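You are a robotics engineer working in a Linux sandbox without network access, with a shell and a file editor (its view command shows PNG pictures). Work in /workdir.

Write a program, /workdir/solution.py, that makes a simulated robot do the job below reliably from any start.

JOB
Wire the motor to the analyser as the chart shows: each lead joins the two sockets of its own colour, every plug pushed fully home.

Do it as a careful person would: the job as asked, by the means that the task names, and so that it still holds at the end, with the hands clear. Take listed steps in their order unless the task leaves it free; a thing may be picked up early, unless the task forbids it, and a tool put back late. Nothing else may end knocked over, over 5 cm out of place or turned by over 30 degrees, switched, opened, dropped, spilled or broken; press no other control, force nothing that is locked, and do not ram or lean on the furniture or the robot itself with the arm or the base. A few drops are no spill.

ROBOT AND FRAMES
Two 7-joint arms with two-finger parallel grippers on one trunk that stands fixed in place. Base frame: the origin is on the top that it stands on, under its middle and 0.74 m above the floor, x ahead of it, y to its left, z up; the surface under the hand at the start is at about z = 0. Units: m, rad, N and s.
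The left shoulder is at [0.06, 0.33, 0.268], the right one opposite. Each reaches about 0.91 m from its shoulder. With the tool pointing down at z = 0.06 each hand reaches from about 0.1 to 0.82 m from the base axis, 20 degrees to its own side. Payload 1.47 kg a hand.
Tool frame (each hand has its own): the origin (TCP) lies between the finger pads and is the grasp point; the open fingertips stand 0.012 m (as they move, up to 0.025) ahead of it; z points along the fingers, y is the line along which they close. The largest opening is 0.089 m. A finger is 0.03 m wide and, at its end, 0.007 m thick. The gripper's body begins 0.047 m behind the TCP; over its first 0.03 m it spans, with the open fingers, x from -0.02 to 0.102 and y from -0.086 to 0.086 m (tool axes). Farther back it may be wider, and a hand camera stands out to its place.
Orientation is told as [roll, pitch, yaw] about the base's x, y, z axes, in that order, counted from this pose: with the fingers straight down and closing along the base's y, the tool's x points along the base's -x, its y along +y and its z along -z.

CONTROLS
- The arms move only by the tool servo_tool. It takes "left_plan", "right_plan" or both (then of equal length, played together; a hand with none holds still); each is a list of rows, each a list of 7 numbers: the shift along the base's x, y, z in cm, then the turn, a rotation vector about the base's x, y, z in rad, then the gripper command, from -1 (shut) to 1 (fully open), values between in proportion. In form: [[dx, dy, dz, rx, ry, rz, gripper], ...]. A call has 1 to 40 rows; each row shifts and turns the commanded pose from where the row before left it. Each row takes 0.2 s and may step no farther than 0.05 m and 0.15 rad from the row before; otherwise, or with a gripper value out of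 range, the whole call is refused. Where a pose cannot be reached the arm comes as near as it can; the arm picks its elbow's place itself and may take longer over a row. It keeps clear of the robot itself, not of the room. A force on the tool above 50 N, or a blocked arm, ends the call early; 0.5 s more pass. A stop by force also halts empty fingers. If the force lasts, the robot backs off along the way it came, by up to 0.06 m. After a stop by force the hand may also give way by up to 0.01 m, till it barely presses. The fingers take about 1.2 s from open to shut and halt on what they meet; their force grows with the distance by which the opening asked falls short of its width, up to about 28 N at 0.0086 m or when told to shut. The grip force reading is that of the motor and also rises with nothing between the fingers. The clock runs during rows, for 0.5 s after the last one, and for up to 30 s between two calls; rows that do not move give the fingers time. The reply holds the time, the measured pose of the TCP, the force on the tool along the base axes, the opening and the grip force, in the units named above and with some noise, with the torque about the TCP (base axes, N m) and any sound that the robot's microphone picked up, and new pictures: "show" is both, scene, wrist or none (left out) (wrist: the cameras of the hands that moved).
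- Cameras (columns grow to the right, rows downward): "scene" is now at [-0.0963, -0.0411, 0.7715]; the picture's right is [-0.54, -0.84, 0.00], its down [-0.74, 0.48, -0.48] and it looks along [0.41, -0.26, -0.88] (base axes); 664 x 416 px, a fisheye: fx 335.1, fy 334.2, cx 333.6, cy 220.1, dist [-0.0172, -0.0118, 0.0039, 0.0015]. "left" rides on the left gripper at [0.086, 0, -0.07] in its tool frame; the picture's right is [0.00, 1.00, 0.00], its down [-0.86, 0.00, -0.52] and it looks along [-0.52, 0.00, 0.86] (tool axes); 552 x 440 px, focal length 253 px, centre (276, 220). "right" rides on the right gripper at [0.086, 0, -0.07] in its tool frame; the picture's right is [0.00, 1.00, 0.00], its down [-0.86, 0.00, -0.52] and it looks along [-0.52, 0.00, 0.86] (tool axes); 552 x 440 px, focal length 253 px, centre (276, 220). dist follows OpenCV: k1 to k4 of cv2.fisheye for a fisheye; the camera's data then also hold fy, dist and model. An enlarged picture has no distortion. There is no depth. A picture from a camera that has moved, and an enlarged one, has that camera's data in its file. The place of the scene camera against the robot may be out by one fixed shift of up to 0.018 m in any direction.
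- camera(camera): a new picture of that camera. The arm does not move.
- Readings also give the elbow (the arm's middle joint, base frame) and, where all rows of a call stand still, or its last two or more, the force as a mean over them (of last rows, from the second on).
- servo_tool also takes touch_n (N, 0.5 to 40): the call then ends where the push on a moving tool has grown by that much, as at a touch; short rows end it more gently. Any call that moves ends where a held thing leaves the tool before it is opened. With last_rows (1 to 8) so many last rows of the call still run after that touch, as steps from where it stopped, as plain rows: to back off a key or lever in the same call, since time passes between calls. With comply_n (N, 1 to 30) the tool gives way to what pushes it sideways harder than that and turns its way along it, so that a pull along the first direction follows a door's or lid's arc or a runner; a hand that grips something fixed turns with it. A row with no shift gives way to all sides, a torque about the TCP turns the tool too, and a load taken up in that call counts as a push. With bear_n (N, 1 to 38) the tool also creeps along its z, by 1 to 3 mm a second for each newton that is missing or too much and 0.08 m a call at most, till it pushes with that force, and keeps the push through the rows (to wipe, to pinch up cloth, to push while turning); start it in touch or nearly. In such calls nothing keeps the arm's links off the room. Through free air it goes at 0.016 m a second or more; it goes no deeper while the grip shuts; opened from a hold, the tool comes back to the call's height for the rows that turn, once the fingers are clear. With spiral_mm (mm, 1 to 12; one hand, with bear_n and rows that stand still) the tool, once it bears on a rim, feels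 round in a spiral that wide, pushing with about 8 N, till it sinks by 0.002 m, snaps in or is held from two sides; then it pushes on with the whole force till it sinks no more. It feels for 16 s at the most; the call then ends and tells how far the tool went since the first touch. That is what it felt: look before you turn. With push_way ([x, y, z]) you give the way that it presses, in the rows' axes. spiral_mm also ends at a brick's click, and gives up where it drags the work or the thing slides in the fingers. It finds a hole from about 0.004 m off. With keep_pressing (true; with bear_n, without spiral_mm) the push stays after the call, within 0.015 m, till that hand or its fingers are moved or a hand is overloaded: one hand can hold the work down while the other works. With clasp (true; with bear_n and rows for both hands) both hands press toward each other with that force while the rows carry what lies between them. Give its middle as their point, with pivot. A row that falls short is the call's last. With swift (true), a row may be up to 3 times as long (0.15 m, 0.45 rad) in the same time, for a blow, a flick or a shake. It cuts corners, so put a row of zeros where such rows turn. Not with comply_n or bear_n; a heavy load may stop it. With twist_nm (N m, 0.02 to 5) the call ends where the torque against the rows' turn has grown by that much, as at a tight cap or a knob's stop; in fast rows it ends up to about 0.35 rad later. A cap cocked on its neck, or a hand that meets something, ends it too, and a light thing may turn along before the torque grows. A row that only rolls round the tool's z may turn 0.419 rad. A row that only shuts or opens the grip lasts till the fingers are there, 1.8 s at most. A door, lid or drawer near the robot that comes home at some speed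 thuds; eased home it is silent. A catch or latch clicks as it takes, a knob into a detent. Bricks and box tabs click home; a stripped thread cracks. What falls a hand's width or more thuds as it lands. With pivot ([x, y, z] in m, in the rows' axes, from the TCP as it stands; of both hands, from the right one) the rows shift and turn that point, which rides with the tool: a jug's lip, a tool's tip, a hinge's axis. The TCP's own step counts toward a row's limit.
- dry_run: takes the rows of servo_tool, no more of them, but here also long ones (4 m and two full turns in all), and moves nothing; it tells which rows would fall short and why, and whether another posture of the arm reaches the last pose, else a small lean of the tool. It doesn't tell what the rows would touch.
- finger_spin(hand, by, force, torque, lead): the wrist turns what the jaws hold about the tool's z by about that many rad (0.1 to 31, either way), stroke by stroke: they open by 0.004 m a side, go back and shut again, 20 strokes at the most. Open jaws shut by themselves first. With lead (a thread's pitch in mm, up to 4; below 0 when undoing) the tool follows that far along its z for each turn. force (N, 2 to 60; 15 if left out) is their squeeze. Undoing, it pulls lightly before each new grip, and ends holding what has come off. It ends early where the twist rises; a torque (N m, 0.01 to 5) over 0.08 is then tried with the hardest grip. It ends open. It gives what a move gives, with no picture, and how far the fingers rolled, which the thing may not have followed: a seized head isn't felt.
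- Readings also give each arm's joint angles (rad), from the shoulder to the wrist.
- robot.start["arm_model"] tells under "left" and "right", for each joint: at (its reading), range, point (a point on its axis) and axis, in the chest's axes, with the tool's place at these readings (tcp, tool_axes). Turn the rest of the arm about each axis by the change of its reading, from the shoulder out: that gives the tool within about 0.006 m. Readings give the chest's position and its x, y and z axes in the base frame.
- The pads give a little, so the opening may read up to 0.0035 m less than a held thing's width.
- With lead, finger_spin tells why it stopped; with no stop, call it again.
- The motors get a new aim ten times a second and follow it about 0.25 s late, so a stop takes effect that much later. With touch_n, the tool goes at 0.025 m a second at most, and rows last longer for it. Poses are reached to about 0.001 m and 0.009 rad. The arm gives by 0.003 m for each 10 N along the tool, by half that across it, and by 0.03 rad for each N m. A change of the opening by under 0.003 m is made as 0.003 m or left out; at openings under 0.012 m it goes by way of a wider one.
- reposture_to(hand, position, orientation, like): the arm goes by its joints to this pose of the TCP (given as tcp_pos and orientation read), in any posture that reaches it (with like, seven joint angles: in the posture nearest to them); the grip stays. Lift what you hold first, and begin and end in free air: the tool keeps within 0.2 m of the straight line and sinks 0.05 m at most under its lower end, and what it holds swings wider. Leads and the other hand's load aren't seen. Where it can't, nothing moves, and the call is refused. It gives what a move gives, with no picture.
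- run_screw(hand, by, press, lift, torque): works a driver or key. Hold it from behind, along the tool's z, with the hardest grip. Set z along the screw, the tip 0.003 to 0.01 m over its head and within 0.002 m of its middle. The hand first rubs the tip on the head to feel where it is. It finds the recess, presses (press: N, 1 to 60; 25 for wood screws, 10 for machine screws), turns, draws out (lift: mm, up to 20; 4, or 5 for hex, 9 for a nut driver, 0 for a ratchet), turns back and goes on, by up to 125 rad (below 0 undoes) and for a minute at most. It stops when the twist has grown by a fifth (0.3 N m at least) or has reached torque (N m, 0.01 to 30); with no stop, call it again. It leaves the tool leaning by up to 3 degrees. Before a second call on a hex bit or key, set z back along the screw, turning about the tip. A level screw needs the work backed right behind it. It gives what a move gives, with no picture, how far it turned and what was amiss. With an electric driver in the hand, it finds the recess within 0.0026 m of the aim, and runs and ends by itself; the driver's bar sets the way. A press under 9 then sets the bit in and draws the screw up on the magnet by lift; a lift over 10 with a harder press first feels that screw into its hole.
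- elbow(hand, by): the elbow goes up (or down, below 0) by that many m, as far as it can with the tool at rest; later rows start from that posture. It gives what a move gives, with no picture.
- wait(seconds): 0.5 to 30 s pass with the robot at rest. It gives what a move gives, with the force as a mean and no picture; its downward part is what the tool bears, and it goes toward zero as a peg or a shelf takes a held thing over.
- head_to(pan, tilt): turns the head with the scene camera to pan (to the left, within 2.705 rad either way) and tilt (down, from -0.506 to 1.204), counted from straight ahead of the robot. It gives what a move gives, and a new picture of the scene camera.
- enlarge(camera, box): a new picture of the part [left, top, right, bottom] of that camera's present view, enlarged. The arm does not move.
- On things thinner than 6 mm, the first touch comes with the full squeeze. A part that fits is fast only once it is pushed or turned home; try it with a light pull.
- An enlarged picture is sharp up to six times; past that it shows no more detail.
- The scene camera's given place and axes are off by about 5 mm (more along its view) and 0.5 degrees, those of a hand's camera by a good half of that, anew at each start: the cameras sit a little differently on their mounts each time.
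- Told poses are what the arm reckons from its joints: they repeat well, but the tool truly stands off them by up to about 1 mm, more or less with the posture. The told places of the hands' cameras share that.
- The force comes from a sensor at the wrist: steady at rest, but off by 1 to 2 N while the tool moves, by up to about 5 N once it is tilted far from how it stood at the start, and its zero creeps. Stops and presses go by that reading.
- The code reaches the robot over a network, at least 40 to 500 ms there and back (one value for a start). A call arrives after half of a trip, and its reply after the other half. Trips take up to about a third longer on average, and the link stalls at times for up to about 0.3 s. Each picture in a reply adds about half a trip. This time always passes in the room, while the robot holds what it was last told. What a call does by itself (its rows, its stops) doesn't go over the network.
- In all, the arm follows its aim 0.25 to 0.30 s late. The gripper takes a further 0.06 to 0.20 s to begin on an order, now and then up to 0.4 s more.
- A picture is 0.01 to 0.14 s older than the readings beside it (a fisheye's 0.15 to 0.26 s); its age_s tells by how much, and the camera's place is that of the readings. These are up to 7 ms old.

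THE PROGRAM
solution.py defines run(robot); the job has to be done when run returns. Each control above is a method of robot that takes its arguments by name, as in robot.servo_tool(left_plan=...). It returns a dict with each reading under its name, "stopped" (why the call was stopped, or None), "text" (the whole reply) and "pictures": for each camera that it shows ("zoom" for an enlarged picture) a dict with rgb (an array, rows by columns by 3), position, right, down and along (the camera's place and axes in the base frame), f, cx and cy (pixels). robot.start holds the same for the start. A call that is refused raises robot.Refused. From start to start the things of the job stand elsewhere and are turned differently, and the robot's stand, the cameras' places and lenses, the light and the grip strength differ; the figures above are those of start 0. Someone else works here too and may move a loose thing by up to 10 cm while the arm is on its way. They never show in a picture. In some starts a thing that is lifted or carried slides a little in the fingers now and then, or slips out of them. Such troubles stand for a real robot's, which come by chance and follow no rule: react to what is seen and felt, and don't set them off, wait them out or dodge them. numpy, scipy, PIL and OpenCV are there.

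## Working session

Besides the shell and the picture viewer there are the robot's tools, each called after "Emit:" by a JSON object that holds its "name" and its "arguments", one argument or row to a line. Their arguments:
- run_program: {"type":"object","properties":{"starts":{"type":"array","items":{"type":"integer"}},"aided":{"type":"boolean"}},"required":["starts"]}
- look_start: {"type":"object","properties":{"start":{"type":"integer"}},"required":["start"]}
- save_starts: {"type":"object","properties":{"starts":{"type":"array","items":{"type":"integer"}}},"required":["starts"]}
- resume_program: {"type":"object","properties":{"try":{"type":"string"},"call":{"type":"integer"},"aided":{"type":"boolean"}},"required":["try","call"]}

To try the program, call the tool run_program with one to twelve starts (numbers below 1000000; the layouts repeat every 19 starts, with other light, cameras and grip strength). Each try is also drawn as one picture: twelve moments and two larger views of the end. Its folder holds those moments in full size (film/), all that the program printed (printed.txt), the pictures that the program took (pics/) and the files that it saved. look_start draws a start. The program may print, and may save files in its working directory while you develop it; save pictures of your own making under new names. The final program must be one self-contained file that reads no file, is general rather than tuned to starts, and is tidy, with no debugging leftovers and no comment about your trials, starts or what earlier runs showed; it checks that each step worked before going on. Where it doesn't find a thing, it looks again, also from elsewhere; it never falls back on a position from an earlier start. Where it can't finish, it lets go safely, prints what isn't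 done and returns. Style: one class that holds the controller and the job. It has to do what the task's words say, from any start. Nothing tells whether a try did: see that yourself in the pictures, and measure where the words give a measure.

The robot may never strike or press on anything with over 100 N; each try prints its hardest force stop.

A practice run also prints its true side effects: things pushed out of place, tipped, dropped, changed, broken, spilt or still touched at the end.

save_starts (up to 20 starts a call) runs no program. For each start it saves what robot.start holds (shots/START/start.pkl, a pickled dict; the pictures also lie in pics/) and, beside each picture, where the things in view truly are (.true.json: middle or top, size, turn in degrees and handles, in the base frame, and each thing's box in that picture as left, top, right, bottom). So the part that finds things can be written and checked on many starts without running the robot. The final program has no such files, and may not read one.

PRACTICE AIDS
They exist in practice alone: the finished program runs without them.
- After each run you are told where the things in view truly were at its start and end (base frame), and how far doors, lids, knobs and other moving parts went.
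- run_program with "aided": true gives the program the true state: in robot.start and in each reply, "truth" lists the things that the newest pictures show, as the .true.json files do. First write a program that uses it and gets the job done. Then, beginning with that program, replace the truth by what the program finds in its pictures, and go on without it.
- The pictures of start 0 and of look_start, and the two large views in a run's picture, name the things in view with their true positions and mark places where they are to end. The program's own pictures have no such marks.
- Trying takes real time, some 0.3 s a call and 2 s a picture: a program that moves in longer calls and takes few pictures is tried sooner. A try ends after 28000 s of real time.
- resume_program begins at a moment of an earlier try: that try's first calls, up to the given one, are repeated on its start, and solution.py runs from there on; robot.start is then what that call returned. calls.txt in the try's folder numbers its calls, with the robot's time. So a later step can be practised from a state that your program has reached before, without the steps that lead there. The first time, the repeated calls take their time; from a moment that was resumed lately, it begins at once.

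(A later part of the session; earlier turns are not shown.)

```bash
cd /workdir/dev; cat parts/12_views.py parts/14_vision.py parts/16_plugs.py
```

```text
def project(view, points):
    x, y, z = np.moveaxis((points - view["position"]) @ view["axes"], -1, 0)
    if view.get("model") == "fisheye":
        r = np.maximum(np.hypot(x, y), 1e-9)
        angle = np.arctan2(r, z)
        scale = angle * np.polyval(np.r_[view["dist"][::-1], 1], angle ** 2) / r
    else:
        scale = 1 / np.maximum(z, 1e-6)
    return np.stack([view["f"] * x * scale + view["cx"], view.get("fy", view["f"]) * y * scale + view["cy"]], -1)


def corrected(view, error):
    """The view with its camera shifted and turned on its mount."""
    mount = view["mount"]
    return dict(view, position=view["position"] + mount @ error[:3], axes=turned(mount @ error[3:]) @ view["axes"])


def sample(view, points, image=None):
    """What the picture shows at points of the room; NaN outside the picture."""
    uv = (project(view, points) - 0.5).astype(np.float32).reshape(-1, points.shape[-2], 2)
    image = view["image"] if image is None else image
    out = cv2.remap(image, np.clip(uv, -9, 9999), None, cv2.INTER_LINEAR, borderValue=(np.nan,) * 3)
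    return out.reshape(points.shape[:-1] + image.shape[2:])


def ramp(value, start, end):
    return np.clip((value - start) / (end - start), 0, 1)


def paint(colours, name):
    """How surely colours (red, green, blue from 0 to 1) are of a paint; 0 where nothing is seen."""
    flat = np.nan_to_num(colours, nan=1.0).astype(np.float32).reshape(-1, 1, 3)
    hue, saturation, value = cv2.cvtColor(flat, cv2.COLOR_RGB2HSV).reshape(-1, 3).T.reshape((3,) + colours.shape[:-1])

    def hued(name):
        a, b, c, d = HUES[name]
        return ramp(hue, a, b) * ramp(hue, d, c)

    green = hued("green") * ramp(saturation, 0.08, 0.2) * ramp(saturation * value, 0.02, 0.05)
    vivid = ramp(saturation, 0.3, 0.5) * ramp(saturation * value, 0.1, 0.2)
    if name == "green":
        return green
    if name == "black":
        return ramp(value, 0.5, 0.33) * (1 - green) * (1 - vivid)
    if name == "silver":
        return ramp(value, 0.08, 0.2) * (1 - green) * (1 - vivid)
    if name == "white":
        return ramp(value, 0.4, 0.6) * ramp(saturation, 0.3, 0.18)
    if name == "vivid":
        return vivid * (1 - green)
    if name == "gold":
        return hued(name) * ramp(saturation, 0.1, 0.3)
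    return hued(name) * vivid


def levelled(rgb):
    """A picture's colours as if it were exposed for the green table."""
    image = np.float32(rgb) / 255
    coarse = image[::6, ::6]
    table = coarse[paint(coarse, "green") > 0.8][:, 1]
    return image * float(np.clip(0.45 / np.median(table), 0.5, 1.6)) if len(table) > 100 else image


def circle(corners):
    angles = (np.arange(corners) + 0.5) * 2 * np.pi / corners
    return np.column_stack([np.cos(angles), np.sin(angles)])


def oblong(half_x, half_y, rounding):
    return np.sign(circle(12)) * (half_x - rounding, half_y - rounding) + rounding * circle(12)


def solid(*sections):
    """The corners of a convex part from its cross-sections, each a z and an outline."""
    return np.array([(x, y, z) for z, outline in sections for x, y in outline])


def plug_parts(lead):
    """A plug's body, boot and pin from the middle of its shoulder, z along the pin and y across its wider side."""
    boot = solid((-0.0342, 0.00285 * circle(12)), (-0.024, 0.0043 * circle(12))), lead
    if lead == "black":
        body, end, tongue = oblong(0.006, 0.0085, 0.0012), oblong(0.0051, 0.0076, 0.0006), oblong(0.00225, 0.006, 0.0003)
        return [(solid((-0.024, end), (-0.023, body), (-0.001, body), (0, end)), lead), boot,
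                (solid((0, tongue), (0.0075, tongue), (0.009, tongue * (0.6, 0.9))), "silver")]
    body, pin = 0.00704 * circle(8), 0.0018 * circle(12)
    return [(solid((-0.0242, 0.74 * body), (-0.022, body), (-0.0012, body), (0, 0.9 * body)), lead), boot,
            (solid((0, pin), (0.0118, pin), (0.0137, 0.68 * pin)), "gold")]


def telling_parts(lead):
    """Two sets of parts that show where a held plug is. A black plug's rear face gleams and is left out."""
    body, boot, pin = plug_parts(lead)
    if lead != "black":
        return [body, boot, pin], [pin]
    front = np.maximum(body[0], (-1, -1, -0.014)), lead
    return [front, pin], [front]


def socket_mark(y, colour):
    edge = oblong(0.008, 0.0115, 0.002) if colour == "black" else 0.00925 * circle(24)
    return solid((FACE, edge + (ROW, y))), colour


def rig_parts():
    """The marks on the rig's white faces: sockets, keys and display."""
    sockets = [socket_mark(y, "vivid") for places in ROUND_SOCKETS.values() for y in places]
    sockets += [socket_mark(y, "black") for y in FLAT_SOCKETS.values()]
    marks = [0.005 * circle(16) + (x, -0.128) for x in (0.0195, 0.0415)] + [oblong(0.0205, 0.046, 0.0001) + (0.031, -0.066)]
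    return sockets + [(solid((FACE, mark)), "black") for mark in marks]


def outline(view, parts, pose):
    """Points on a thing's outline in a view: their places on the thing, outward normals and parts' numbers."""
    p, R = pose
    pixel = np.linalg.norm(p - view["position"]) / view["f"]
    hulls = []
    for corners, _ in parts:
        uv = project(view, corners @ R.T + p).clip(-1e4, 1e4).astype(np.float32)
        order = cv2.convexHull(uv, returnPoints=False)[:, 0]
        way = np.roll(uv[order], -1, 0) - uv[order]
        hulls.append((corners[order], uv[order], np.linalg.norm(way, axis=1), unit(way)[:, ::-1] * (1, -1)))
    found = []
    for k, (corners, uv, length, normal) in enumerate(hulls):
        ends = np.cumsum(length)
        at = np.arange(0.5, ends[-1], max(0.001 / pixel, 1.5))
        side = np.searchsorted(ends, at)
        back = ((ends[side] - at) / np.maximum(length[side], 1e-9))[:, None]
        after = (side + 1) % len(uv)
        spots = uv[after] + back * (uv[side] - uv[after])
        clear = np.ones(len(at), bool)
        for _, other, _, outward in hulls[:k] + hulls[k + 1:]:
            clear &= (spots @ outward.T - (other * outward).sum(1)).max(1) > 0.0004 / pixel
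        points = corners[after] + back * (corners[side] - corners[after])
        found.append((points[clear], normal[side][clear], np.full(clear.sum(), k)))
    return [np.concatenate(column) for column in zip(*found)]


def edges(view, parts, pose, reach):
    """Looks across a thing's outline for its true edge. Gives points, normals, the edge's pixels and its strength."""
    points, normals, part = outline(view, parts, pose)
    placed = points @ pose[1].T + pose[0]
    uv = project(view, placed)
    seen = ((uv > 3) & (uv < np.array(view["image"].shape[1::-1]) - 3)).all(1)
    points, normals, part, uv = points[seen], normals[seen], part[seen], uv[seen]
    if not seen.any():
        return points, normals, uv, np.zeros(0), 1.0
    pixel = np.linalg.norm(placed[seen] - view["position"], axis=1).mean() / view["f"]
    step = max(reach / pixel / 10, 0.5)
    span, half = max(int(reach / pixel / step), 3), int(np.clip(np.ceil(1.5 / step), 2, 3))
    across = np.arange(-span - half, span + half + 1) * step
    grid = (uv[:, None, None] - 0.5 + across[:, None, None] * normals[:, None, None]
            + max(step, 0.7) * np.array([[-1], [0], [1]]) * (normals[:, ::-1] * (1, -1))[:, None, None])
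    profile = cv2.remap(view["image"], grid.astype(np.float32).reshape(len(uv), -1, 2), None, cv2.INTER_LINEAR,
                        borderMode=cv2.BORDER_REPLICATE).reshape(len(uv), -1, 3, 3).mean(2)
    window = np.lib.stride_tricks.sliding_window_view(profile, half, axis=1).mean(-1)
    inner, outer = window[:, :-half - 1], window[:, half + 1:]
    change = np.linalg.norm(inner - outer, axis=-1) / np.clip((inner + outer).mean(-1) + 0.2, 0, 1)
    gate = np.zeros_like(change)
    for name in {name for _, name in parts}:
        mine = np.isin(part, [k for k, (_, other) in enumerate(parts) if other == name])
        if mine.any():
            alike = 0.6 if name in ("gold", "silver") else 0.95
            differs = 1 - alike * paint(outer[mine], name)
            if name == "black":
                differs = np.maximum(differs, ramp(outer[mine].sum(-1) / (inner[mine].sum(-1) + 0.03), 1.2, 1.8))
            gate[mine] = paint(inner[mine], name) * differs
    near = cv2.dilate(gate, np.ones((1, 3)))
    peak = change >= cv2.dilate(change, np.ones((1, 3)))
    strength = near * peak * ramp(change, 0.02, 0.2)
    rows = np.arange(len(uv))
    best = (strength * np.exp(-0.5 * np.linspace(-1, 1, 2 * span + 1) ** 2))[:, 1:-1].argmax(1) + 1
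    before, top, after = (change[rows, best + k] for k in (-1, 0, 1))
    offset = best - span + np.clip(0.5 * (before - after) / np.minimum(before - 2 * top + after, -1e-6), -0.5, 0.5)
    return points, normals, uv + step * offset[:, None] * normals, strength[rows, best], pixel


def fit(arrange, spread, reaches=NEAR):
    """Moves models onto the edges in pictures.

    arrange(x) lists (view, parts, pose) for the parameters x, which are near zero within `spread`.
    Gives x and, for each entry of the list, the share of its outline that was found in place.
    """
    spread = np.asarray(spread, float)
    x = np.zeros(len(spread))
    for reach in reaches:
        matches = [edges(*entry, reach) for entry in arrange(x)]

        def misses(x):
            return np.concatenate([
                ((project(view, points @ R.T + p) - found) * normals).sum(1) * pixel
                for (view, _, (p, R)), (points, normals, found, _, pixel) in zip(arrange(x), matches)])

        miss = misses(x)
        slope = np.column_stack([(misses(x + 1e-3 * nudge) - miss) / 1e-3 for nudge in np.diag(spread)])
        strength = np.concatenate([m[3] for m in matches])
        noise = np.concatenate([np.full(len(m[3]), 0.00015 + 0.3 * m[4]) for m in matches])
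        change = np.zeros(len(x))
        scale = np.maximum(0.25 * reach, noise)
        for _ in range(8):
            weight = 0.15 * strength / (scale * noise) / (1 + ((miss + slope @ change) / scale) ** 2)
            change = -np.linalg.solve(slope.T * weight @ slope + np.eye(len(x)), slope.T @ (weight * miss) + x / spread)
        x = x + change * spread
    good = strength * np.exp(-0.5 * ((miss + slope @ change) / (1.3 * noise)) ** 2)
    shares = np.split(good, np.cumsum([len(m[3]) for m in matches])[:-1])
    return x, [share.sum() / max(len(share), 40) for share in shares]


def nudged(pose, x):
    """A pose shifted by x[:3] and turned by x[3:6], both along its own axes."""
    return pose[0] + pose[1] @ x[:3], pose[1] @ turned(x[3:6])


def stencil(res, *patches):
    """A pattern from patches (x from, x to, y from, y to, value); later ones cover earlier ones."""
    reach = np.abs(np.array(patches)[:, :4]).reshape(-1, 2, 2).max((0, 2))
    x, y = np.meshgrid(*(np.arange(-n, n + 1) * res for n in np.ceil(reach / res)), indexing="ij")
    pattern = np.zeros(x.shape, np.float32)
    for x0, x1, y0, y1, value in patches:
        pattern[(x >= x0) & (x <= x1) & (y >= y0) & (y <= y1)] = value
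    return np.where(pattern > 0, pattern / pattern[pattern > 0].sum(), pattern / -pattern[pattern < 0].sum())


def level_grid(middle, half, res):
    x, y = np.meshgrid(*(np.arange(-h, h, res) for h in half), indexing="ij")
    return np.stack([x, y, 0 * x], -1) + middle


def search(plan, pattern, yaws):
    """For each cell of a plan, the best score of a pattern turned about its middle, and the yaw of that."""
    size = int(np.hypot(*pattern.shape)) // 2 * 2 + 1
    scores = []
    for yaw in yaws:
        warp = cv2.getRotationMatrix2D((np.array(pattern.shape[::-1]) - 1) / 2, np.degrees(yaw), 1)
        warp[:, 2] += (size - np.array(pattern.shape[::-1])) / 2
        kernel = cv2.warpAffine(pattern, warp, (size, size))
        scores.append(cv2.filter2D(plan.astype(np.float32), -1, kernel, borderType=cv2.BORDER_CONSTANT))
    return np.max(scores, 0), np.asarray(yaws)[np.argmax(scores, 0)]


def plug_axes(direction, roll=0.0):
    """Axes of a plug whose pin points that way: x upward, y level but for the roll."""
    across = unit(np.cross(direction, UP + 1e-6))
    return np.column_stack([np.cross(across, direction), across, direction]) @ about(2, roll)


def pitch_of(axes):
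    """The angle between the fingers and the pin of a plug whose axes are given in the tool's."""
    return np.arctan2(axes[0, 2], axes[2, 2])


def rest_height(parts, axes):
    return -min((corners @ axes[2]).min() for corners, _ in parts)


def is_lying(lead, plug):
    return plug[0][2] - rest_height(plug_parts(lead), plug[1]) < 0.005


def distinct(finds, pose_of=lambda find: find):
    """The finds without those that repeat the plug of an earlier one."""
    bodies = [p - 0.012 * R[:, 2] for p, R in map(pose_of, finds)]
    return [find for k, find in enumerate(finds) if all(np.linalg.norm(bodies[k] - b) > 0.011 for b in bodies[:k])]


def swung(plug, angle):
    """A plug turned about the vertical through the rear of its body."""
    pivot = plug[0] - 0.018 * plug[1][:, 2]
    return pivot + about(2, angle) @ (plug[0] - pivot), about(2, angle) @ plug[1]


def finger_hulls(width):
    """Convex parts of the gripper that its own camera sees, in tool axes."""
    hulls = [[(x, y, z) for x in (-0.04, 0.036) for y in (-0.06, 0.06) for z in (-0.06, -0.04)]]
    for side in (-1, 1):
        inner = width / 2 - 0.001
        finger = [(inner, -0.02), (inner, 0.026), (inner + 0.01, 0.026), (inner + 0.017, 0.02), (inner + 0.02, -0.03)]
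        links = [(inner, -0.012), (inner + 0.02, -0.012), (0.088, -0.05), (0.01, -0.05)]
        hulls += [[(x, side * y, z) for x in (-0.017, 0.017) for y, z in part] for part in (finger, links)]
    return [np.array(hull) for hull in hulls]


def box_corners(centre, axes, half):
    return centre + np.array([(x, y, z) for x in (-1, 1) for y in (-1, 1) for z in (-1, 1)]) * half @ axes.T


def likeness(maps, lead, middles, directions):
    """How well plugs with these body middles and pin directions agree with the paint maps of views."""
    half = 0.0085 if lead == "black" else 0.0065
    pin = 0.004 if lead == "black" else 0.0
    inside = [(s, t * half) for s in (-0.009, -0.003, 0.003, 0.009) for t in (-0.65, 0, 0.65)]
    inside += [(-0.015, -0.002), (-0.015, 0.002), (-0.019, 0), (-0.023, 0), (-0.028, 0)]
    outside = [(s, t * (half + 0.003)) for s in (-0.009, 0, 0.009) for t in (-1, 1)]
    outside += [(s, t) for s in (-0.019, 0.017, 0.021) for t in (-0.006, 0.006)] + [(0.031, 0), (0.035, 0)]
    metal = [(s, t * pin) for s in (0.016, 0.019) for t in (-1, 1)]
    s, t = np.array(inside + outside + metal).T
    a, b = len(inside), len(inside) + len(outside)
    score = 0
    for view, colours in maps:
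        side = unit(np.cross(directions, middles - view["position"]))
        points = middles[:, None] + s[:, None] * directions[:, None] + t[:, None] * side[:, None]
        seen = np.nan_to_num(sample(view, points, colours))
        score = score + seen[:, :a, 0].mean(1) - seen[:, a:b, 0].mean(1) + 0.25 * seen[:, b:, 1].mean(1)
    return score / len(maps)
```

```bash
cd /workdir/dev; cat parts/40_look.py parts/45_survey.py parts/50_find.py; cat devrun.py; cat ed.py off.py; cat ../lg.sh ../build.sh
```

```text
    # ------------------------------------------------------------------ pictures

    def as_view(self, camera, picture):
        view = dict(picture, camera=camera, position=np.array(picture["position"]),
                    axes=np.column_stack([picture["right"], picture["down"], picture["along"]]),
                    image=levelled(picture["rgb"]), mount=np.eye(3))
        if camera in HANDS:
            view["tcp"], view["mount"] = self.pose(camera)
            view["width"] = self.width(camera)
        return corrected(view, self.mount_error[camera])

    def see(self, camera):
        self.last_view[camera] = self.as_view(camera, self.robot.camera(camera=camera)["pictures"][camera])
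        return self.last_view[camera]

    def zoom(self, camera, target, size):
        """An enlarged view that spans `size` metres round a point."""
        whole = self.last_view[camera]
        if camera in HANDS:
            p, R = self.pose(camera)
            target = whole["tcp"] + whole["mount"] @ R.T @ (target - p)
        limit = np.array(whole["image"].shape[1::-1])
        side = np.clip(size * whole["f"] / np.linalg.norm(target - whole["position"]), limit[0] / 6, limit[1])
        span = np.array([side, side * limit[1] / limit[0] if camera in HANDS else side])
        corner = np.clip(project(whole, target) - span / 2, 0, limit - span)
        reply = self.robot.enlarge(camera=camera, box=[int(x) for x in (*corner, *(corner + span))])
        return self.as_view(camera, reply["pictures"]["zoom"])

    def look_from(self, hand, target, yaw, distance=0.3):
        """Brings the hand's camera over a point, with the fingers down and out of its sight."""
        R = tool_axes(yaw, 0)
        return self.go_to(hand, target - R @ (CAMERA_PLACE + distance * unit((-0.42, 0, 1))), R)

    # ------------------------------------------------------------------ the bench

    def find_room(self, view):
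        """Takes the table's left and far edges for walls, and finds the chart's foot."""
        grid = level_grid((0.4, 0.05, 0), (0.6, 0.75), 0.004)
        green = paint(sample(view, grid), "green")
        top = cv2.morphologyEx(np.uint8(green > 0.5), cv2.MORPH_OPEN, np.ones((5, 5)))
        _, labels, stats, _ = cv2.connectedComponentsWithStats(top)
        points = grid[(labels > 0) & (stats[labels, cv2.CC_STAT_AREA] > 0.1 * top.sum())][:, :2]
        yaw = np.radians((cv2.minAreaRect(points.astype(np.float32))[2] + 45) % 90 - 45)
        axes = about(2, yaw)
        low, high = np.percentile(points @ axes[:2, :2], (0.3, 99.7), axis=0)
        self.table = box((*low, -1), (*high, 1), axes=axes)
        self.room = [box(*corners) for corners in POST_BOXES]
        self.room += [box((high[0], -2, -1), (3, 2, 2), axes=axes), box((-2, high[1], -1), (2, 3, 2), axes=axes)]
        w = CHART_HALF
        foot = stencil(0.004, (-0.02, 0.016, -w - 0.025, w + 0.025, -1), (0, 0.016, -w, w, 1))
        score, yaws = search(paint(sample(view, grid), "white") - green, foot, np.radians(np.arange(-40, 41, 2)))
        cell = np.unravel_index(score.argmax(), score.shape)
        if score[cell] < 0.9:
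            raise RuntimeError("the chart is not seen")
        board = about(2, yaws[cell]) @ about(1, CHART_LEAN)
        self.room.append(box((0, -w, 0), (0.1, w, CHART_LENGTH), grid[cell], board))

    def find_rig(self, view):
        """Finds the rig anew by its white blocks and coloured rings."""
        grid = level_grid((0.32, 0, FACE), (0.3, 0.42), 0.003)
        colours = sample(view, grid)
        blocks = stencil(0.003, (-0.07, 0.07, -0.155, 0.155, -1),
                         (-0.06, -0.02, 0.014, 0.142, 1), (-0.06, 0.058, -0.142, -0.012, 1))
        rings = stencil(0.003, (ROW - 0.016, ROW + 0.016, -0.14, 0.14, -1),
                        *((ROW - 0.007, ROW + 0.007, y - 0.007, y + 0.007, 1) for y in sum(ROUND_SOCKETS.values(), ())))
        best = -np.inf
        for yaw in np.radians(np.arange(-45, 46, 2.5)):
            score = search(paint(colours, "white"), blocks, [yaw])[0] + search(paint(colours, "vivid"), rings, [yaw])[0]
            if score.max() > best:
                best, pose = score.max(), (grid[np.unravel_index(score.argmax(), score.shape)] - FACE * UP, about(2, yaw))
        if best < 0.6:
            raise RuntimeError("the rig is not seen")
        return pose

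    def fit_rig(self, views, rig, reaches=NEAR):
        """The rig's pose fitted to views, and the best share of its marks that a view shows in place."""
        parts = rig_parts()
        x, shares = fit(lambda x: [(view, parts, nudged(rig, x)) for view in views],
                        [0.005, 0.005, 0.001, 0.002, 0.002, 0.02], reaches)
        return nudged(rig, x), max(shares)

    def calibrate(self, hand):
        """Finds how a hand's camera sits on its mount, from views of the rig from two sides."""
        origin, axes = self.rig
        views = []
        for turn in (0, np.pi, np.pi / 2, -np.pi / 2):
            row, yaw = origin + axes @ (ROW, 0, FACE), heading(axes[:, 0]) + turn
            if len(views) < 2 and (self.look_from(hand, row, yaw, 0.27) or self.look_from(hand, row, yaw, 0.33)):
                views.append(self.zoom(hand, origin + FACE * UP, 0.45))
        self.park(hand)
        if not views:
            raise RuntimeError("the %s hand gets no view of the rig" % hand)
        found = [self.find_rig(view) for view in views]
        rig, parts = (np.mean([p for p, _ in found], 0), found[0][1]), rig_parts()

        def arrange(x):
            p, R = nudged(rig, np.r_[x[:2], 0, 0, 0, x[2]])
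            return [(corrected(view, x[3:9]), parts, (p + slack, R)) for view, slack in zip(views, x[9:].reshape(-1, 3))]

        x, shares = fit(arrange, [0.01, 0.01, 0.05] + [0.003] * 3 + [0.005] * 3 + [0.0005] * 3 * len(views), ROUGH)
        if min(shares) < 0.3:
            raise RuntimeError("the %s hand's views of the rig disagree" % hand)
        self.mount_error[hand] += x[3:9]
        self.rig = nudged(rig, np.r_[x[:2], 0, 0, 0, x[2]])

    def overview(self, x=0.24):
        """Enlarged views of the left and the right half of the bench."""
        for hand in HANDS:
            self.park(hand)
        return [self.zoom("scene", np.array([x, y, 0]), 0.5) for y in (0.21, -0.21)]

    def survey(self):
        """Clears the view, finds the bench, sets the cameras right and reads the sockets' colours."""
        side = max((self.balls("left", self.joints("left"))[:, 1] + BALL_RADIUS).max(), 0.47) + 0.025
        self.room = self.room[:len(POST_BOXES)] + [box((-2, side, -1), (2, 3, 2))]
        for hand in HANDS:
            self.park(hand)
        self.now = self.robot.head_to(pan=0, tilt=1.15)
        whole = self.see("scene")
        self.find_room(whole)
        self.rig = self.find_rig(whole)
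        for hand in HANDS:
            self.calibrate(hand)
        whole, halves, parts = self.see("scene"), self.overview(), rig_parts()
        offset = np.r_[self.rig[0] - self.find_rig(whole)[0], 0, 0, 0]
        x, shares = fit(lambda x: [(corrected(view, offset + x), parts, self.rig) for view in halves],
                        [0.01] * 3 + [0.009] * 3, ROUGH)
        if np.linalg.norm(offset) > 0.04 or max(shares) < 0.3:
            raise RuntimeError("the rig has moved")
        self.mount_error["scene"] += offset + x
        self.find_room(corrected(whole, offset + x))
        self.read_sockets([corrected(view, offset + x) for view in halves])

    def read_sockets(self, views):
        origin, axes = self.rig
        for block, places in ROUND_SOCKETS.items():
            rings = np.array([solid((FACE, (ROW, y) + 0.0065 * circle(16))) for y in places]) @ axes.T + origin
            seen = {lead: sum(paint(sample(view, rings), lead).mean(1) for view in views) for lead in PHASES}
            order = max(permutations(PHASES), key=lambda order: sum(seen[lead][k] for k, lead in enumerate(order)))
            if sum(seen[lead][k] > 0.2 for k, lead in enumerate(order)) < 2:
                raise RuntimeError("the sockets' colours are not seen")
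            self.sockets.update({(lead, block): y for lead, y in zip(order, places)})
            self.sockets["black", block] = FLAT_SOCKETS[block]

    # ------------------------------------------------------------------ finding plugs

    def paint_map(self, view, lead):
        """A picture of the lead's paint, of pin metal and of thick spots of the paint, without what is known."""
        origin, axes = self.rig
        known = [box_corners(*b) for b in self.room[:len(POST_BOXES)] + self.room[-1:]]
        known += [origin + corners @ axes.T for corners, _ in rig_parts()]
        known += [box_corners(*box(*RIG_BOXES[-1], *self.rig))] + [box_corners(*b) for b in self.standing_plugs()]
        if view["camera"] in HANDS:
            known += [view["tcp"] + hull @ view["mount"].T for hull in finger_hulls(view["width"])]
        own = paint(view["image"], lead)
        metal = paint(view["image"], "silver" if lead == "black" else "gold") * (1 - own * (lead == "black"))
        for corners in known:
            if ((corners - view["position"]) @ view["axes"][:, 2] > 0.01).all():
                cv2.fillConvexPoly(own, cv2.convexHull(project(view, corners).clip(-2e4, 2e4).astype(np.int32)), 0)
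        pixel = max(view["position"][2], 0.1) / max(-view["axes"][2, 2], 0.7) / view["f"]
        near, wide = (cv2.GaussianBlur(own, (0, 0), blur / pixel) for blur in (0.0035, 0.012))
        return view, cv2.GaussianBlur(np.dstack([own, metal, near - 0.7 * wide]), (0, 0), 0.0005 / pixel)

    def guesses(self, views, lead, middle, half, heights):
        """Rough poses of loose plugs round a point, best first."""
        maps = [self.paint_map(view, lead) for view in views]
        plan = level_grid(middle * (1, 1, 0), half, 0.003)
        grid = np.stack([plan + z * UP for z in heights])
        thick = np.min([np.nan_to_num(sample(view, grid, colours)[..., 2]) for view, colours in maps], 0)
        cells = np.argwhere(thick > 0.3)
        spots, rank = grid[tuple(cells.T)], thick[tuple(cells.T)]
        tilts = (0, 0.33) if len(heights) == 1 else np.arange(-0.6, 1.3, 0.3)
        ways = np.array([(np.cos(yaw) * np.cos(tilt), np.sin(yaw) * np.cos(tilt), -np.sin(tilt))
                         for yaw in np.arange(0, 2 * np.pi, 0.17) for tilt in tilts])
        rng = np.random.default_rng(0)
        free = (1, 1, len(heights) > 1)
        found = []
        while len(spots) and len(found) < 16:
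            spot = spots[rank.argmax()]
            others = np.linalg.norm(spots - spot, axis=1) > 0.014
            spots, rank = spots[others], rank[others]
            first = ways[likeness(maps, lead, np.tile(spot, (len(ways), 1)), ways).argmax()]
            for way in (first, first * (-1, -1, 1)):
                place = spot
                for wobble in (1, 0.5, 0.25):
                    places = place + np.r_[[(0, 0, 0)], rng.normal(0, 0.004 * wobble, (150, 3))] * free
                    tried = unit(way + np.r_[[(0, 0, 0)], rng.normal(0, 0.25 * wobble, (150, 3))] * free)
                    score = likeness(maps, lead, places, tried)
                    place, way = places[score.argmax()], tried[score.argmax()]
                found.append((score.max(), (place + 0.012 * way, plug_axes(way))))
        return [pose for score, pose in sorted(found, key=lambda f: -f[0]) if score > 0.55]

    def measure(self, views, lead, pose, lying):
        """Fits a plug to the edges in views; older views may be off a little. Gives its pose and the share seen."""
        parts = plug_parts(lead)

        def place(x):
            p, R = nudged(pose, x)
            return (np.r_[p[:2], rest_height(parts, R) + x[6]] if lying else p), R

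        def arrange(x):
            p, R = place(x)
            return [(view, parts, (p + shift, R)) for view, shift in zip(views, np.r_[0, 0, 0, x[7:]].reshape(-1, 3))]

        spread = [0.01, 0.01, 0.01, 0.2, 0.2, 0.25 if lead == "black" else 0.1, 0.0003]
        for view in views[1:]:
            spread += [0.001 if view["camera"] in HANDS else 0.003] * 3
        x, shares = fit(arrange, spread)
        return place(x), shares

    def loose_plugs(self, views, lead, middle, half, most=2):
        """The loose plugs of a lead round a point as (share of the outline seen, pose), best first."""
        found = []
        searches = [(views[:1], [0.0065])] + [(views[:2], np.arange(0.007, 0.15, 0.004))] * (len(views) > 1)
        for used, heights in searches:
            for p, R in self.guesses(used, lead, middle, half, heights)[:2 * most + 2]:
                if any(share > 0.6 and np.linalg.norm(p - pose[0]) < 0.026 for share, pose in found):
                    continue
                for roll in (0, np.pi / 2) if lead == "black" else (0,):
                    pose, shares = self.measure(used, lead, (p, R @ about(2, roll)), len(used) == 1)
                    found.append((np.mean(shares), pose))
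                    if found[-1][0] > 0.6:
                        break
            if sum(share > 0.6 for share, _ in found) >= most:
                break
        return distinct(sorted((f for f in found if f[0] > 0.3), key=lambda f: -f[0]), lambda f: f[1])[:most]

    def spot(self, views, lead, guess):
        """The pose of a plug that was seen near a guess, from a close view and an older one; or None."""
        pose, shares = self.measure(views, lead, guess, False)
        if shares[0] < 0.5 or min(shares) < 0.3:
            found = [pose for _, pose in self.loose_plugs(views, lead, guess[0], (0.06, 0.06))]
            if not found:
                return None
            pose = min(found, key=lambda pose: np.linalg.norm(pose[0] - guess[0]))
        return self.measure(views, lead, pose, True)[0] if is_lying(lead, pose) else pose

    def close_views(self, target, size, count):
        """Up to `count` views of a place, each from another side."""
        views = []
        for hand in nearest_hands(target):
            for yaw in np.pi * np.array([1, 0.5, -0.5, 0.75, -0.75, 0]):
                if len(views) < count and self.look_from(hand, target, yaw):
                    views.append(self.zoom(hand, target, size))
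            self.park(hand)
        return views

    def inspect(self, lead):
        """Measures a lead's loose plugs from close by, and searches round the rig if there are none. Gives the view."""
        guesses = self.loose[lead]
        if guesses:
            places = np.array([p for p, _ in guesses])
            for view in self.close_views(places.mean(0), 0.2 + np.ptp(places, axis=0).max(), 1):
                spotted = [self.spot([view, old], lead, guess) for guess, old in zip(guesses, self.shown_by[lead])]
                self.loose[lead] = distinct([pose for pose in spotted if pose])
                if self.loose[lead]:
                    return view
        for offset in np.roll(HIDING_PLACES, self.setbacks[lead], 0):
            target = self.rig[0] + self.rig[1] @ offset
            views = self.close_views(target, 0.35, 2)
            found = self.loose_plugs(views, lead, target, (0.16, 0.16), len(self.open_sockets(lead))) if views else []
            self.loose[lead] = [pose for share, pose in found if share > 0.45]
            if self.loose[lead]:
                return views[0]
        raise RuntimeError("no loose %s plug is seen" % lead)

    def is_covered(self, lead):
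        """Whether the overview shows a lead in pieces, as when another one lies on it."""
        views = self.shown_by[lead]
        if len(views) < 2:
            return True
        pieces = cv2.connectedComponents(np.uint8(paint(views[0]["image"], lead) > 0.3))[1]
        bodies = project(views[0], np.array([p - 0.005 * R[:, 2] for p, R in self.loose[lead]]))
        columns, rows = bodies.astype(int).clip(0, np.array(pieces.shape[::-1]) - 1).T
        first, second = pieces[rows, columns]
        return first != second or first == 0
"Wraps the job with logging; never part of the final program."
import sys,pickle,time,os,glob,traceback,json
import job
from job import *
np.set_printoptions(precision=4,suppress=True,linewidth=200)
LOG=[]
def print(*a,**k):
    import builtins
    if not LOG: LOG.append(open('log.txt','w'))
    builtins.print(*a,file=LOG[0],flush=True)
job.print=lambda *a:None
class Proxy:
    def __init__(s,r,n=0): s.r=r; s.n=n; s.start=r.start; s.Refused=r.Refused; s.truth=None; s.known={}
    def __getattr__(s,k):
        f=getattr(s.r,k)
        def g(**a):
            s.n+=1; o=f(**a)
            if o.get('truth'): s.truth=o['truth']
            if o.get('stopped') and 'as much as' not in o['stopped']: print('   #%d stop: %s'%(s.n,o['stopped'][:110]))
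            h=[l for l in o['text'].split('\n') if 'heard' in l]
            if h: print('   #%d %s'%(s.n,h))
            return o
        return g
def ps(pose):
    p,R=pose; return '[%.4f %.4f %.4f] h%.0f t%.1f r%.0f'%(*p,np.degrees(heading(R[:,2])),np.degrees(-np.arcsin(R[2,2])),np.degrees(heading(plug_axes(R[:,2]).T@R[:,0])))
def hs(h): return '[%.1f %.1f %.1f] b%.1f'%(*(h[0]@h[1]*1000),np.degrees(np.arctan2(h[1][0,2],h[1][2,2])))
class Dev(Wiring):
    def say(s,*a): print('#%d t%.0f'%(s.robot.n,s.now['t']),*a,flush=True)
    def true(s,lead,pose):
        T=[t for t in (s.robot.truth or []) if 'plug' in t['name'] and t['name'].startswith(lead.replace('black','sensor'))]
        if not T: return ''
        c=pose[0]-pose[1][:,2]*(0.0125 if lead=='black' else 0.01); t=min(T,key=lambda t:np.linalg.norm(c-t['centre']))
        return '| err %s true yaw%.0f tilt%.0f'%(((c-t['centre'])*1000).round(1),t['yaw']+90,90-t['tilt'])
    def as_view(s,camera,picture):
        v=super().as_view(camera,picture); v['n']=getattr(s.robot,'n',0)
        pickle.dump(dict({k:x for k,x in v.items() if k not in('image','rgb')},truth=s.robot.truth),open('v%04d.pkl'%v['n'],'wb')); return v
    def dump(s,tag):
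        st={k:v for k,v in s.__dict__.items() if k not in('robot','now','bench','shown_by','last_view','troubles')}
        st['last_view']={k:dict(v,image=np.zeros(v['image'].shape,np.uint8),rgb=None) for k,v in s.last_view.items()}
        pickle.dump((st,{k:v for k,v in s.now.items() if k!='pictures'}),open('s%04d.pkl'%s.robot.n,'wb')); s.say('==',tag)
    def calibrate(s,h): super().calibrate(h); s.say('cal',h,s.mount_error[h],s.rig[0])
    def attempt(s,step,*a):
        def f(*a):
            try: step(*a)
            except s.troubles as e:
                s.say('FAIL',type(e).__name__[:3],e,[f.name+':%d'%f.lineno for f in traceback.extract_tb(e.__traceback__) if 'job.py' in f.filename]); s.see('scene'); raise
        return super().attempt(f,*a)
    def take_stock(s,*a):
        s.now=s.robot.wait(seconds=0.5); s.dump('')
        t=time.process_time(); r=super().take_stock(*a); s.say('stock',' '.join('%s%d%s'%(k[:3],len(v),'c'*bool(len(v)==2 and s.is_covered(k))) for k,v in s.loose.items()),'%.1fs'%(time.process_time()-t))
        if s.plugged:
            for y in (0.08,-0.08): s.zoom('scene',s.rig[0]+s.rig[1]@(ROW,y,FACE+0.02),0.15)
        if s.robot.n>=LIMIT[0] or len(s.plugged)>=LIMIT[1] or sum(s.setbacks.values())>LIMIT[2]: raise KeyboardInterrupt
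    def plan(s,lead):
        t=time.process_time()
        for p in s.loose[lead]: s.say('  seen',lead,ps(p),s.true(lead,p))
        r=super().plan(lead)
        s.say('plan',r.socket,ps(r.plug),(r.hand,round(np.degrees(r.slant)),round(r.room*1000),r.stage and ps(r.stage)),'%.1fs'%(time.process_time()-t)); return r
    def measure(s,*a,**k): r=super().measure(*a,**k); s.sh=np.round(r[1],2); return r
    def spot(s,views,lead,*a): r=super().spot(views,lead,*a); s.say('spot',r and ps(r),s.sh,r and s.true(lead,r)); return r
    def track(s,hand,lead,*a): r=super().track(hand,lead,*a); s.say('track',ps(r),s.sh,s.true(lead,r)); return r
    def shut_on(s,hand,lead,plug,r): super().shut_on(hand,lead,plug,r); s.say('gripped w%.4f'%r.width,hs(r.held),s.pose(hand)[0])
    def glide(s,hand,*poses,**o):
        try: return super().glide(hand,*poses,**o)
        except RuntimeError as e:
            if 'not free' in str(e):
                import data; s.say('  blocked',data.whyway(s,hand,s.joints(hand),[s.pose(hand),*poses]),s.joints(hand).round(2))
            raise
    def withdraw(s,hand):
        n=s.robot.n; super().withdraw(hand)
        if s.robot.n>n: s.say('withdrawn')
    def carry(s,hand,grip,way): r=super().carry(hand,grip,way); s.see('scene'); s.say('carried','HIGH'*any(abs(p[2]-HANGING_HEIGHT)<1e-6 for p,_ in way),'w%.4f'%s.width(hand),s.force(hand)); return r
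    def look_at_socket(s,hand,grip,socket,rig,**a):
        r=super().look_at_socket(hand,grip,socket,rig,**a); P=joined(s.pose(hand),grip.held); tip=P[0]+PIN[socket[0]]*P[1][:,2]
        s.say('look',hs(grip.held),s.true(socket[0],P)[1:],'rig',((r[0][0]-s.rig[0])*1000).round(1),'tip',((tip-s.socket_pose(socket,r[0])[0])@r[0][1]*1000).round(1),np.round(SH[-2]+SH[-1],2)); return r
    def press(s,hand,idle,most):
        s.plog=[]; r=super().press(hand,idle,most); z0=s.plog[0][0]
        s.say('  press',most,s.snapped,'z0 %.1f'%z0,' '.join('%.1f:%.0f,%.0f,%.0f'%(z-z0,*(f-idle)) for z,f in s.plog)); s.plog=None; return r
    plog=None
    def play(s,hand,rows,**o):
        r=super().play(hand,rows,**o)
        if s.plog is not None: s.plog.append((s.pose(hand)[0][2]*1000,s.force(hand)))
        if r and o.get('touch_n',0) >0: s.say('  touch',o['touch_n'],s.pose(hand)[0],s.force(hand))
        return r
    def push_home(s,hand,grip,socket,idle):
        seat=s.seats(socket)[0]; super().push_home(hand,grip,socket,idle); s.zoom(hand,seat[0]+0.02*UP,0.12); s.say('IN',socket,s.true(socket[0],seat))
SH=[]
_fit=job.fit
def fit2(*a,**k): r=_fit(*a,**k); SH.append([float(x) for x in r[1]]); del SH[:-3]; return r
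job.fit=fit2
LIMIT=[10**6,9,6]
def go(robot,resume=None,plugs=9,setbacks=6):
    LIMIT[1:]=plugs,setbacks
    if resume:
        st,now=pickle.load(open(glob.glob('/workdir/runs/%s*/s%04d.pkl'%resume)[0],'rb'))
        w=Dev.__new__(Dev); w.__dict__.update(st); w.robot=Proxy(robot,resume[1]); w.now=now; w.survey=lambda:None; w.shown_by={}; w.bench=None; w.troubles=(RuntimeError,ValueError,cv2.error,robot.Refused)
        w.dump=lambda tag,d=w.dump:(w.__dict__.pop('survey',0),w.__dict__.pop('dump',0),d(tag))
    else: w=Dev(Proxy(robot))
    try: w.run()
    except KeyboardInterrupt:
        pass
    w.say('end',len(w.plugged),w.setbacks)
def sub(p,*pairs):
    p='/workdir/dev/parts/'+p if not p.startswith('dev') else '/workdir/'+p
    s=open(p).read()
    for a,b in pairs:
        if isinstance(a,tuple):
            i=s.index(a[0]); j=s.index(a[1],i) if a[1] else len(s); s=s[:i]+b+s[j:]
        else:
            assert s.count(a)==1,(p,a,s.count(a)); s=s.replace(a,b)
    open(p,'w').write(s)
import sys; sys.path.insert(0,'/workdir/dev')
from data import *
def setup(s):
    w=W(s); T=truth(s)
    rig=[t for t in T if t['name']=='motor test rig'][0]; ch=[t for t in T if t['name']=='wiring chart'][0]
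    w.rig=(np.array(rig['centre'])*[1,1,0],about(2,np.radians(rig['yaw']+90)))
    A=about(2,np.radians(ch['yaw']+90)); foot=np.array(ch['centre'])*[1,1,0]-A[:,0]*0.0965
    w.room=w.room[:3]+[box((-1,0.53,-1),(2,2,2)),box((0.7,-2,-1),(2,2,2)),box((0,-0.21,0),(0.1,0.21,0.283),foot,A@about(1,0.36))]
    w.now=dict(w.now); 
    for h in HANDS: w.now[h+'_joint angles']=PARKED
    for b in ROUND_SOCKETS:
        w.sockets.update({(l,b):y for l,y in zip(PHASES,ROUND_SOCKETS[b])}); w.sockets['black',b]=FLAT_SOCKETS[b]
    for t in T:
        if 'plug' in t['name']:
            lead=t['name'].split()[0].replace('sensor','black'); a=np.radians(t['yaw']+90); d=np.array([np.cos(a),np.sin(a),0])
            w.loose.setdefault(lead,[]).append((np.r_[t['centre'][:2],0.0065]+d*(0.0125 if lead=='black' else 0.01),plug_axes(d)))
    return w
def P(p,h,t=0): return np.array(p),plug_axes(np.array([np.cos(h)*np.cos(t),np.sin(h)*np.cos(t),-np.sin(t)]))
def reason(w,lead,plug,slants=SLANTS):
    out=[]
    for sl in slants:
        g=w.grip_for(lead,plug,sl)
        if not g: out.append('nogrip'); continue
        best=None
        for h in HANDS:
            Q=w.postures(h,*g.tool,step=0.12)
            if not len(Q): continue
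            st,sp=w.trace(h,Q,[g.tool,*w.approach(g.tool)]); fa=w.free_air(h,st); m=np.minimum(sp,fa); k=m.argmax()
            if best is None or m[k]>best[0]: best=(m[k],h[0]+':'+(whyway(w,h,Q[k],[g.tool,*w.approach(g.tool)]) if sp[k]<=fa[k] else 'air%.0f'%(fa[k]*1000)))
        out.append(best[1] if best else 'noik')
    return out
def world(s):
    w=setup(s); w.bench=dict(position=np.array([0.3,0,2.]),axes=np.diag([1.,-1,-1]),f=10,cx=50,cy=50,image=np.tile(np.float32([.2,.5,.3]),(100,100,1))); w.table=box((-0.1,-0.40,-1),(0.7,0.53,1)); return w

def explain(w,lead,task,plug=None,slants=SLANTS[:1],seats=1):
    plug=plug or task.plug; out=[]
    for slant,grip,hand,postures,starts,spare in w.reaches(lead,plug,slants):
        for seat in w.seats(task.socket)[:seats]:
            end=joined(seat,inverse(grip.held)); lane=w.lane(end); o=[]
            for way in w.carry_ways(grip.tool,lane[-1],task):
                poses=[grip.tool,*way,*lane[1::-1],end]; sp=w.trace(hand,postures,poses)[1]
                R=[whyway(w,hand,q,poses) for q in postures[np.argsort(-sp)[:1]]] if sp.max()>-0.03 else [max((whyway(w,hand,q,poses) for q in postures[::2]),key=lambda t:float(t.split('@')[1]))]
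                o.append(R[0])
            out.append('%s%d %s'%(hand[0],len(postures),' '.join(o)))
    return ' | '.join(out)

def reason2(w,lead,plug,sl=SLANTS[0]):
    g=w.grip_for(lead,plug,sl)
    if not g: return 'nogrip'
    out=[]
    for h in HANDS:
        Q=w.postures(h,*g.tool,step=0.12)
        if not len(Q): out.append(h[0]+':noik'); continue
        c=w.clearance(h,Q)
        if c.max()<=0: k,v=why(w,h,Q[c.argmax()]); out.append('%s:%s%.0f'%(h[0],k+':',v*1000)); continue
        Q=Q[c>0]; poses=[g.tool,*w.approach(g.tool)]; st,sp=w.trace(h,Q,poses); k=sp.argmax()
        out.append(h[0]+'>'+whyway(w,h,Q[k],poses))
    return ' '.join(out)
#!/bin/sh
# lg.sh RUN [pattern] [width] [from] [to]
d=$(ls -d runs/$1 runs/$1* 2>/dev/null | head -1); f=$d/log.txt; [ -f $f ] || f=$d/printed.txt
awk -v a=${4:-0} -v b=${5:-99999} '{n=$1; sub("#","",n)} n+0>=a && n+0<=b' $f | grep -E "${2:-FAIL|IN |end|stop|plan}" | sed -E "s/  +/ /g; s/true //; s/0\.([0-9]{3})[0-9]/.\1/g; s/ t[0-9]+ / /; s/'//g; s/, None, \)/)/; s/FAIL Run/FAIL/; s/:[0-9]+(,|\])/\1/g" | cut -c1-${3:-150}
#!/bin/sh
cat /workdir/dev/parts/*.py > /workdir/dev/job.py
```

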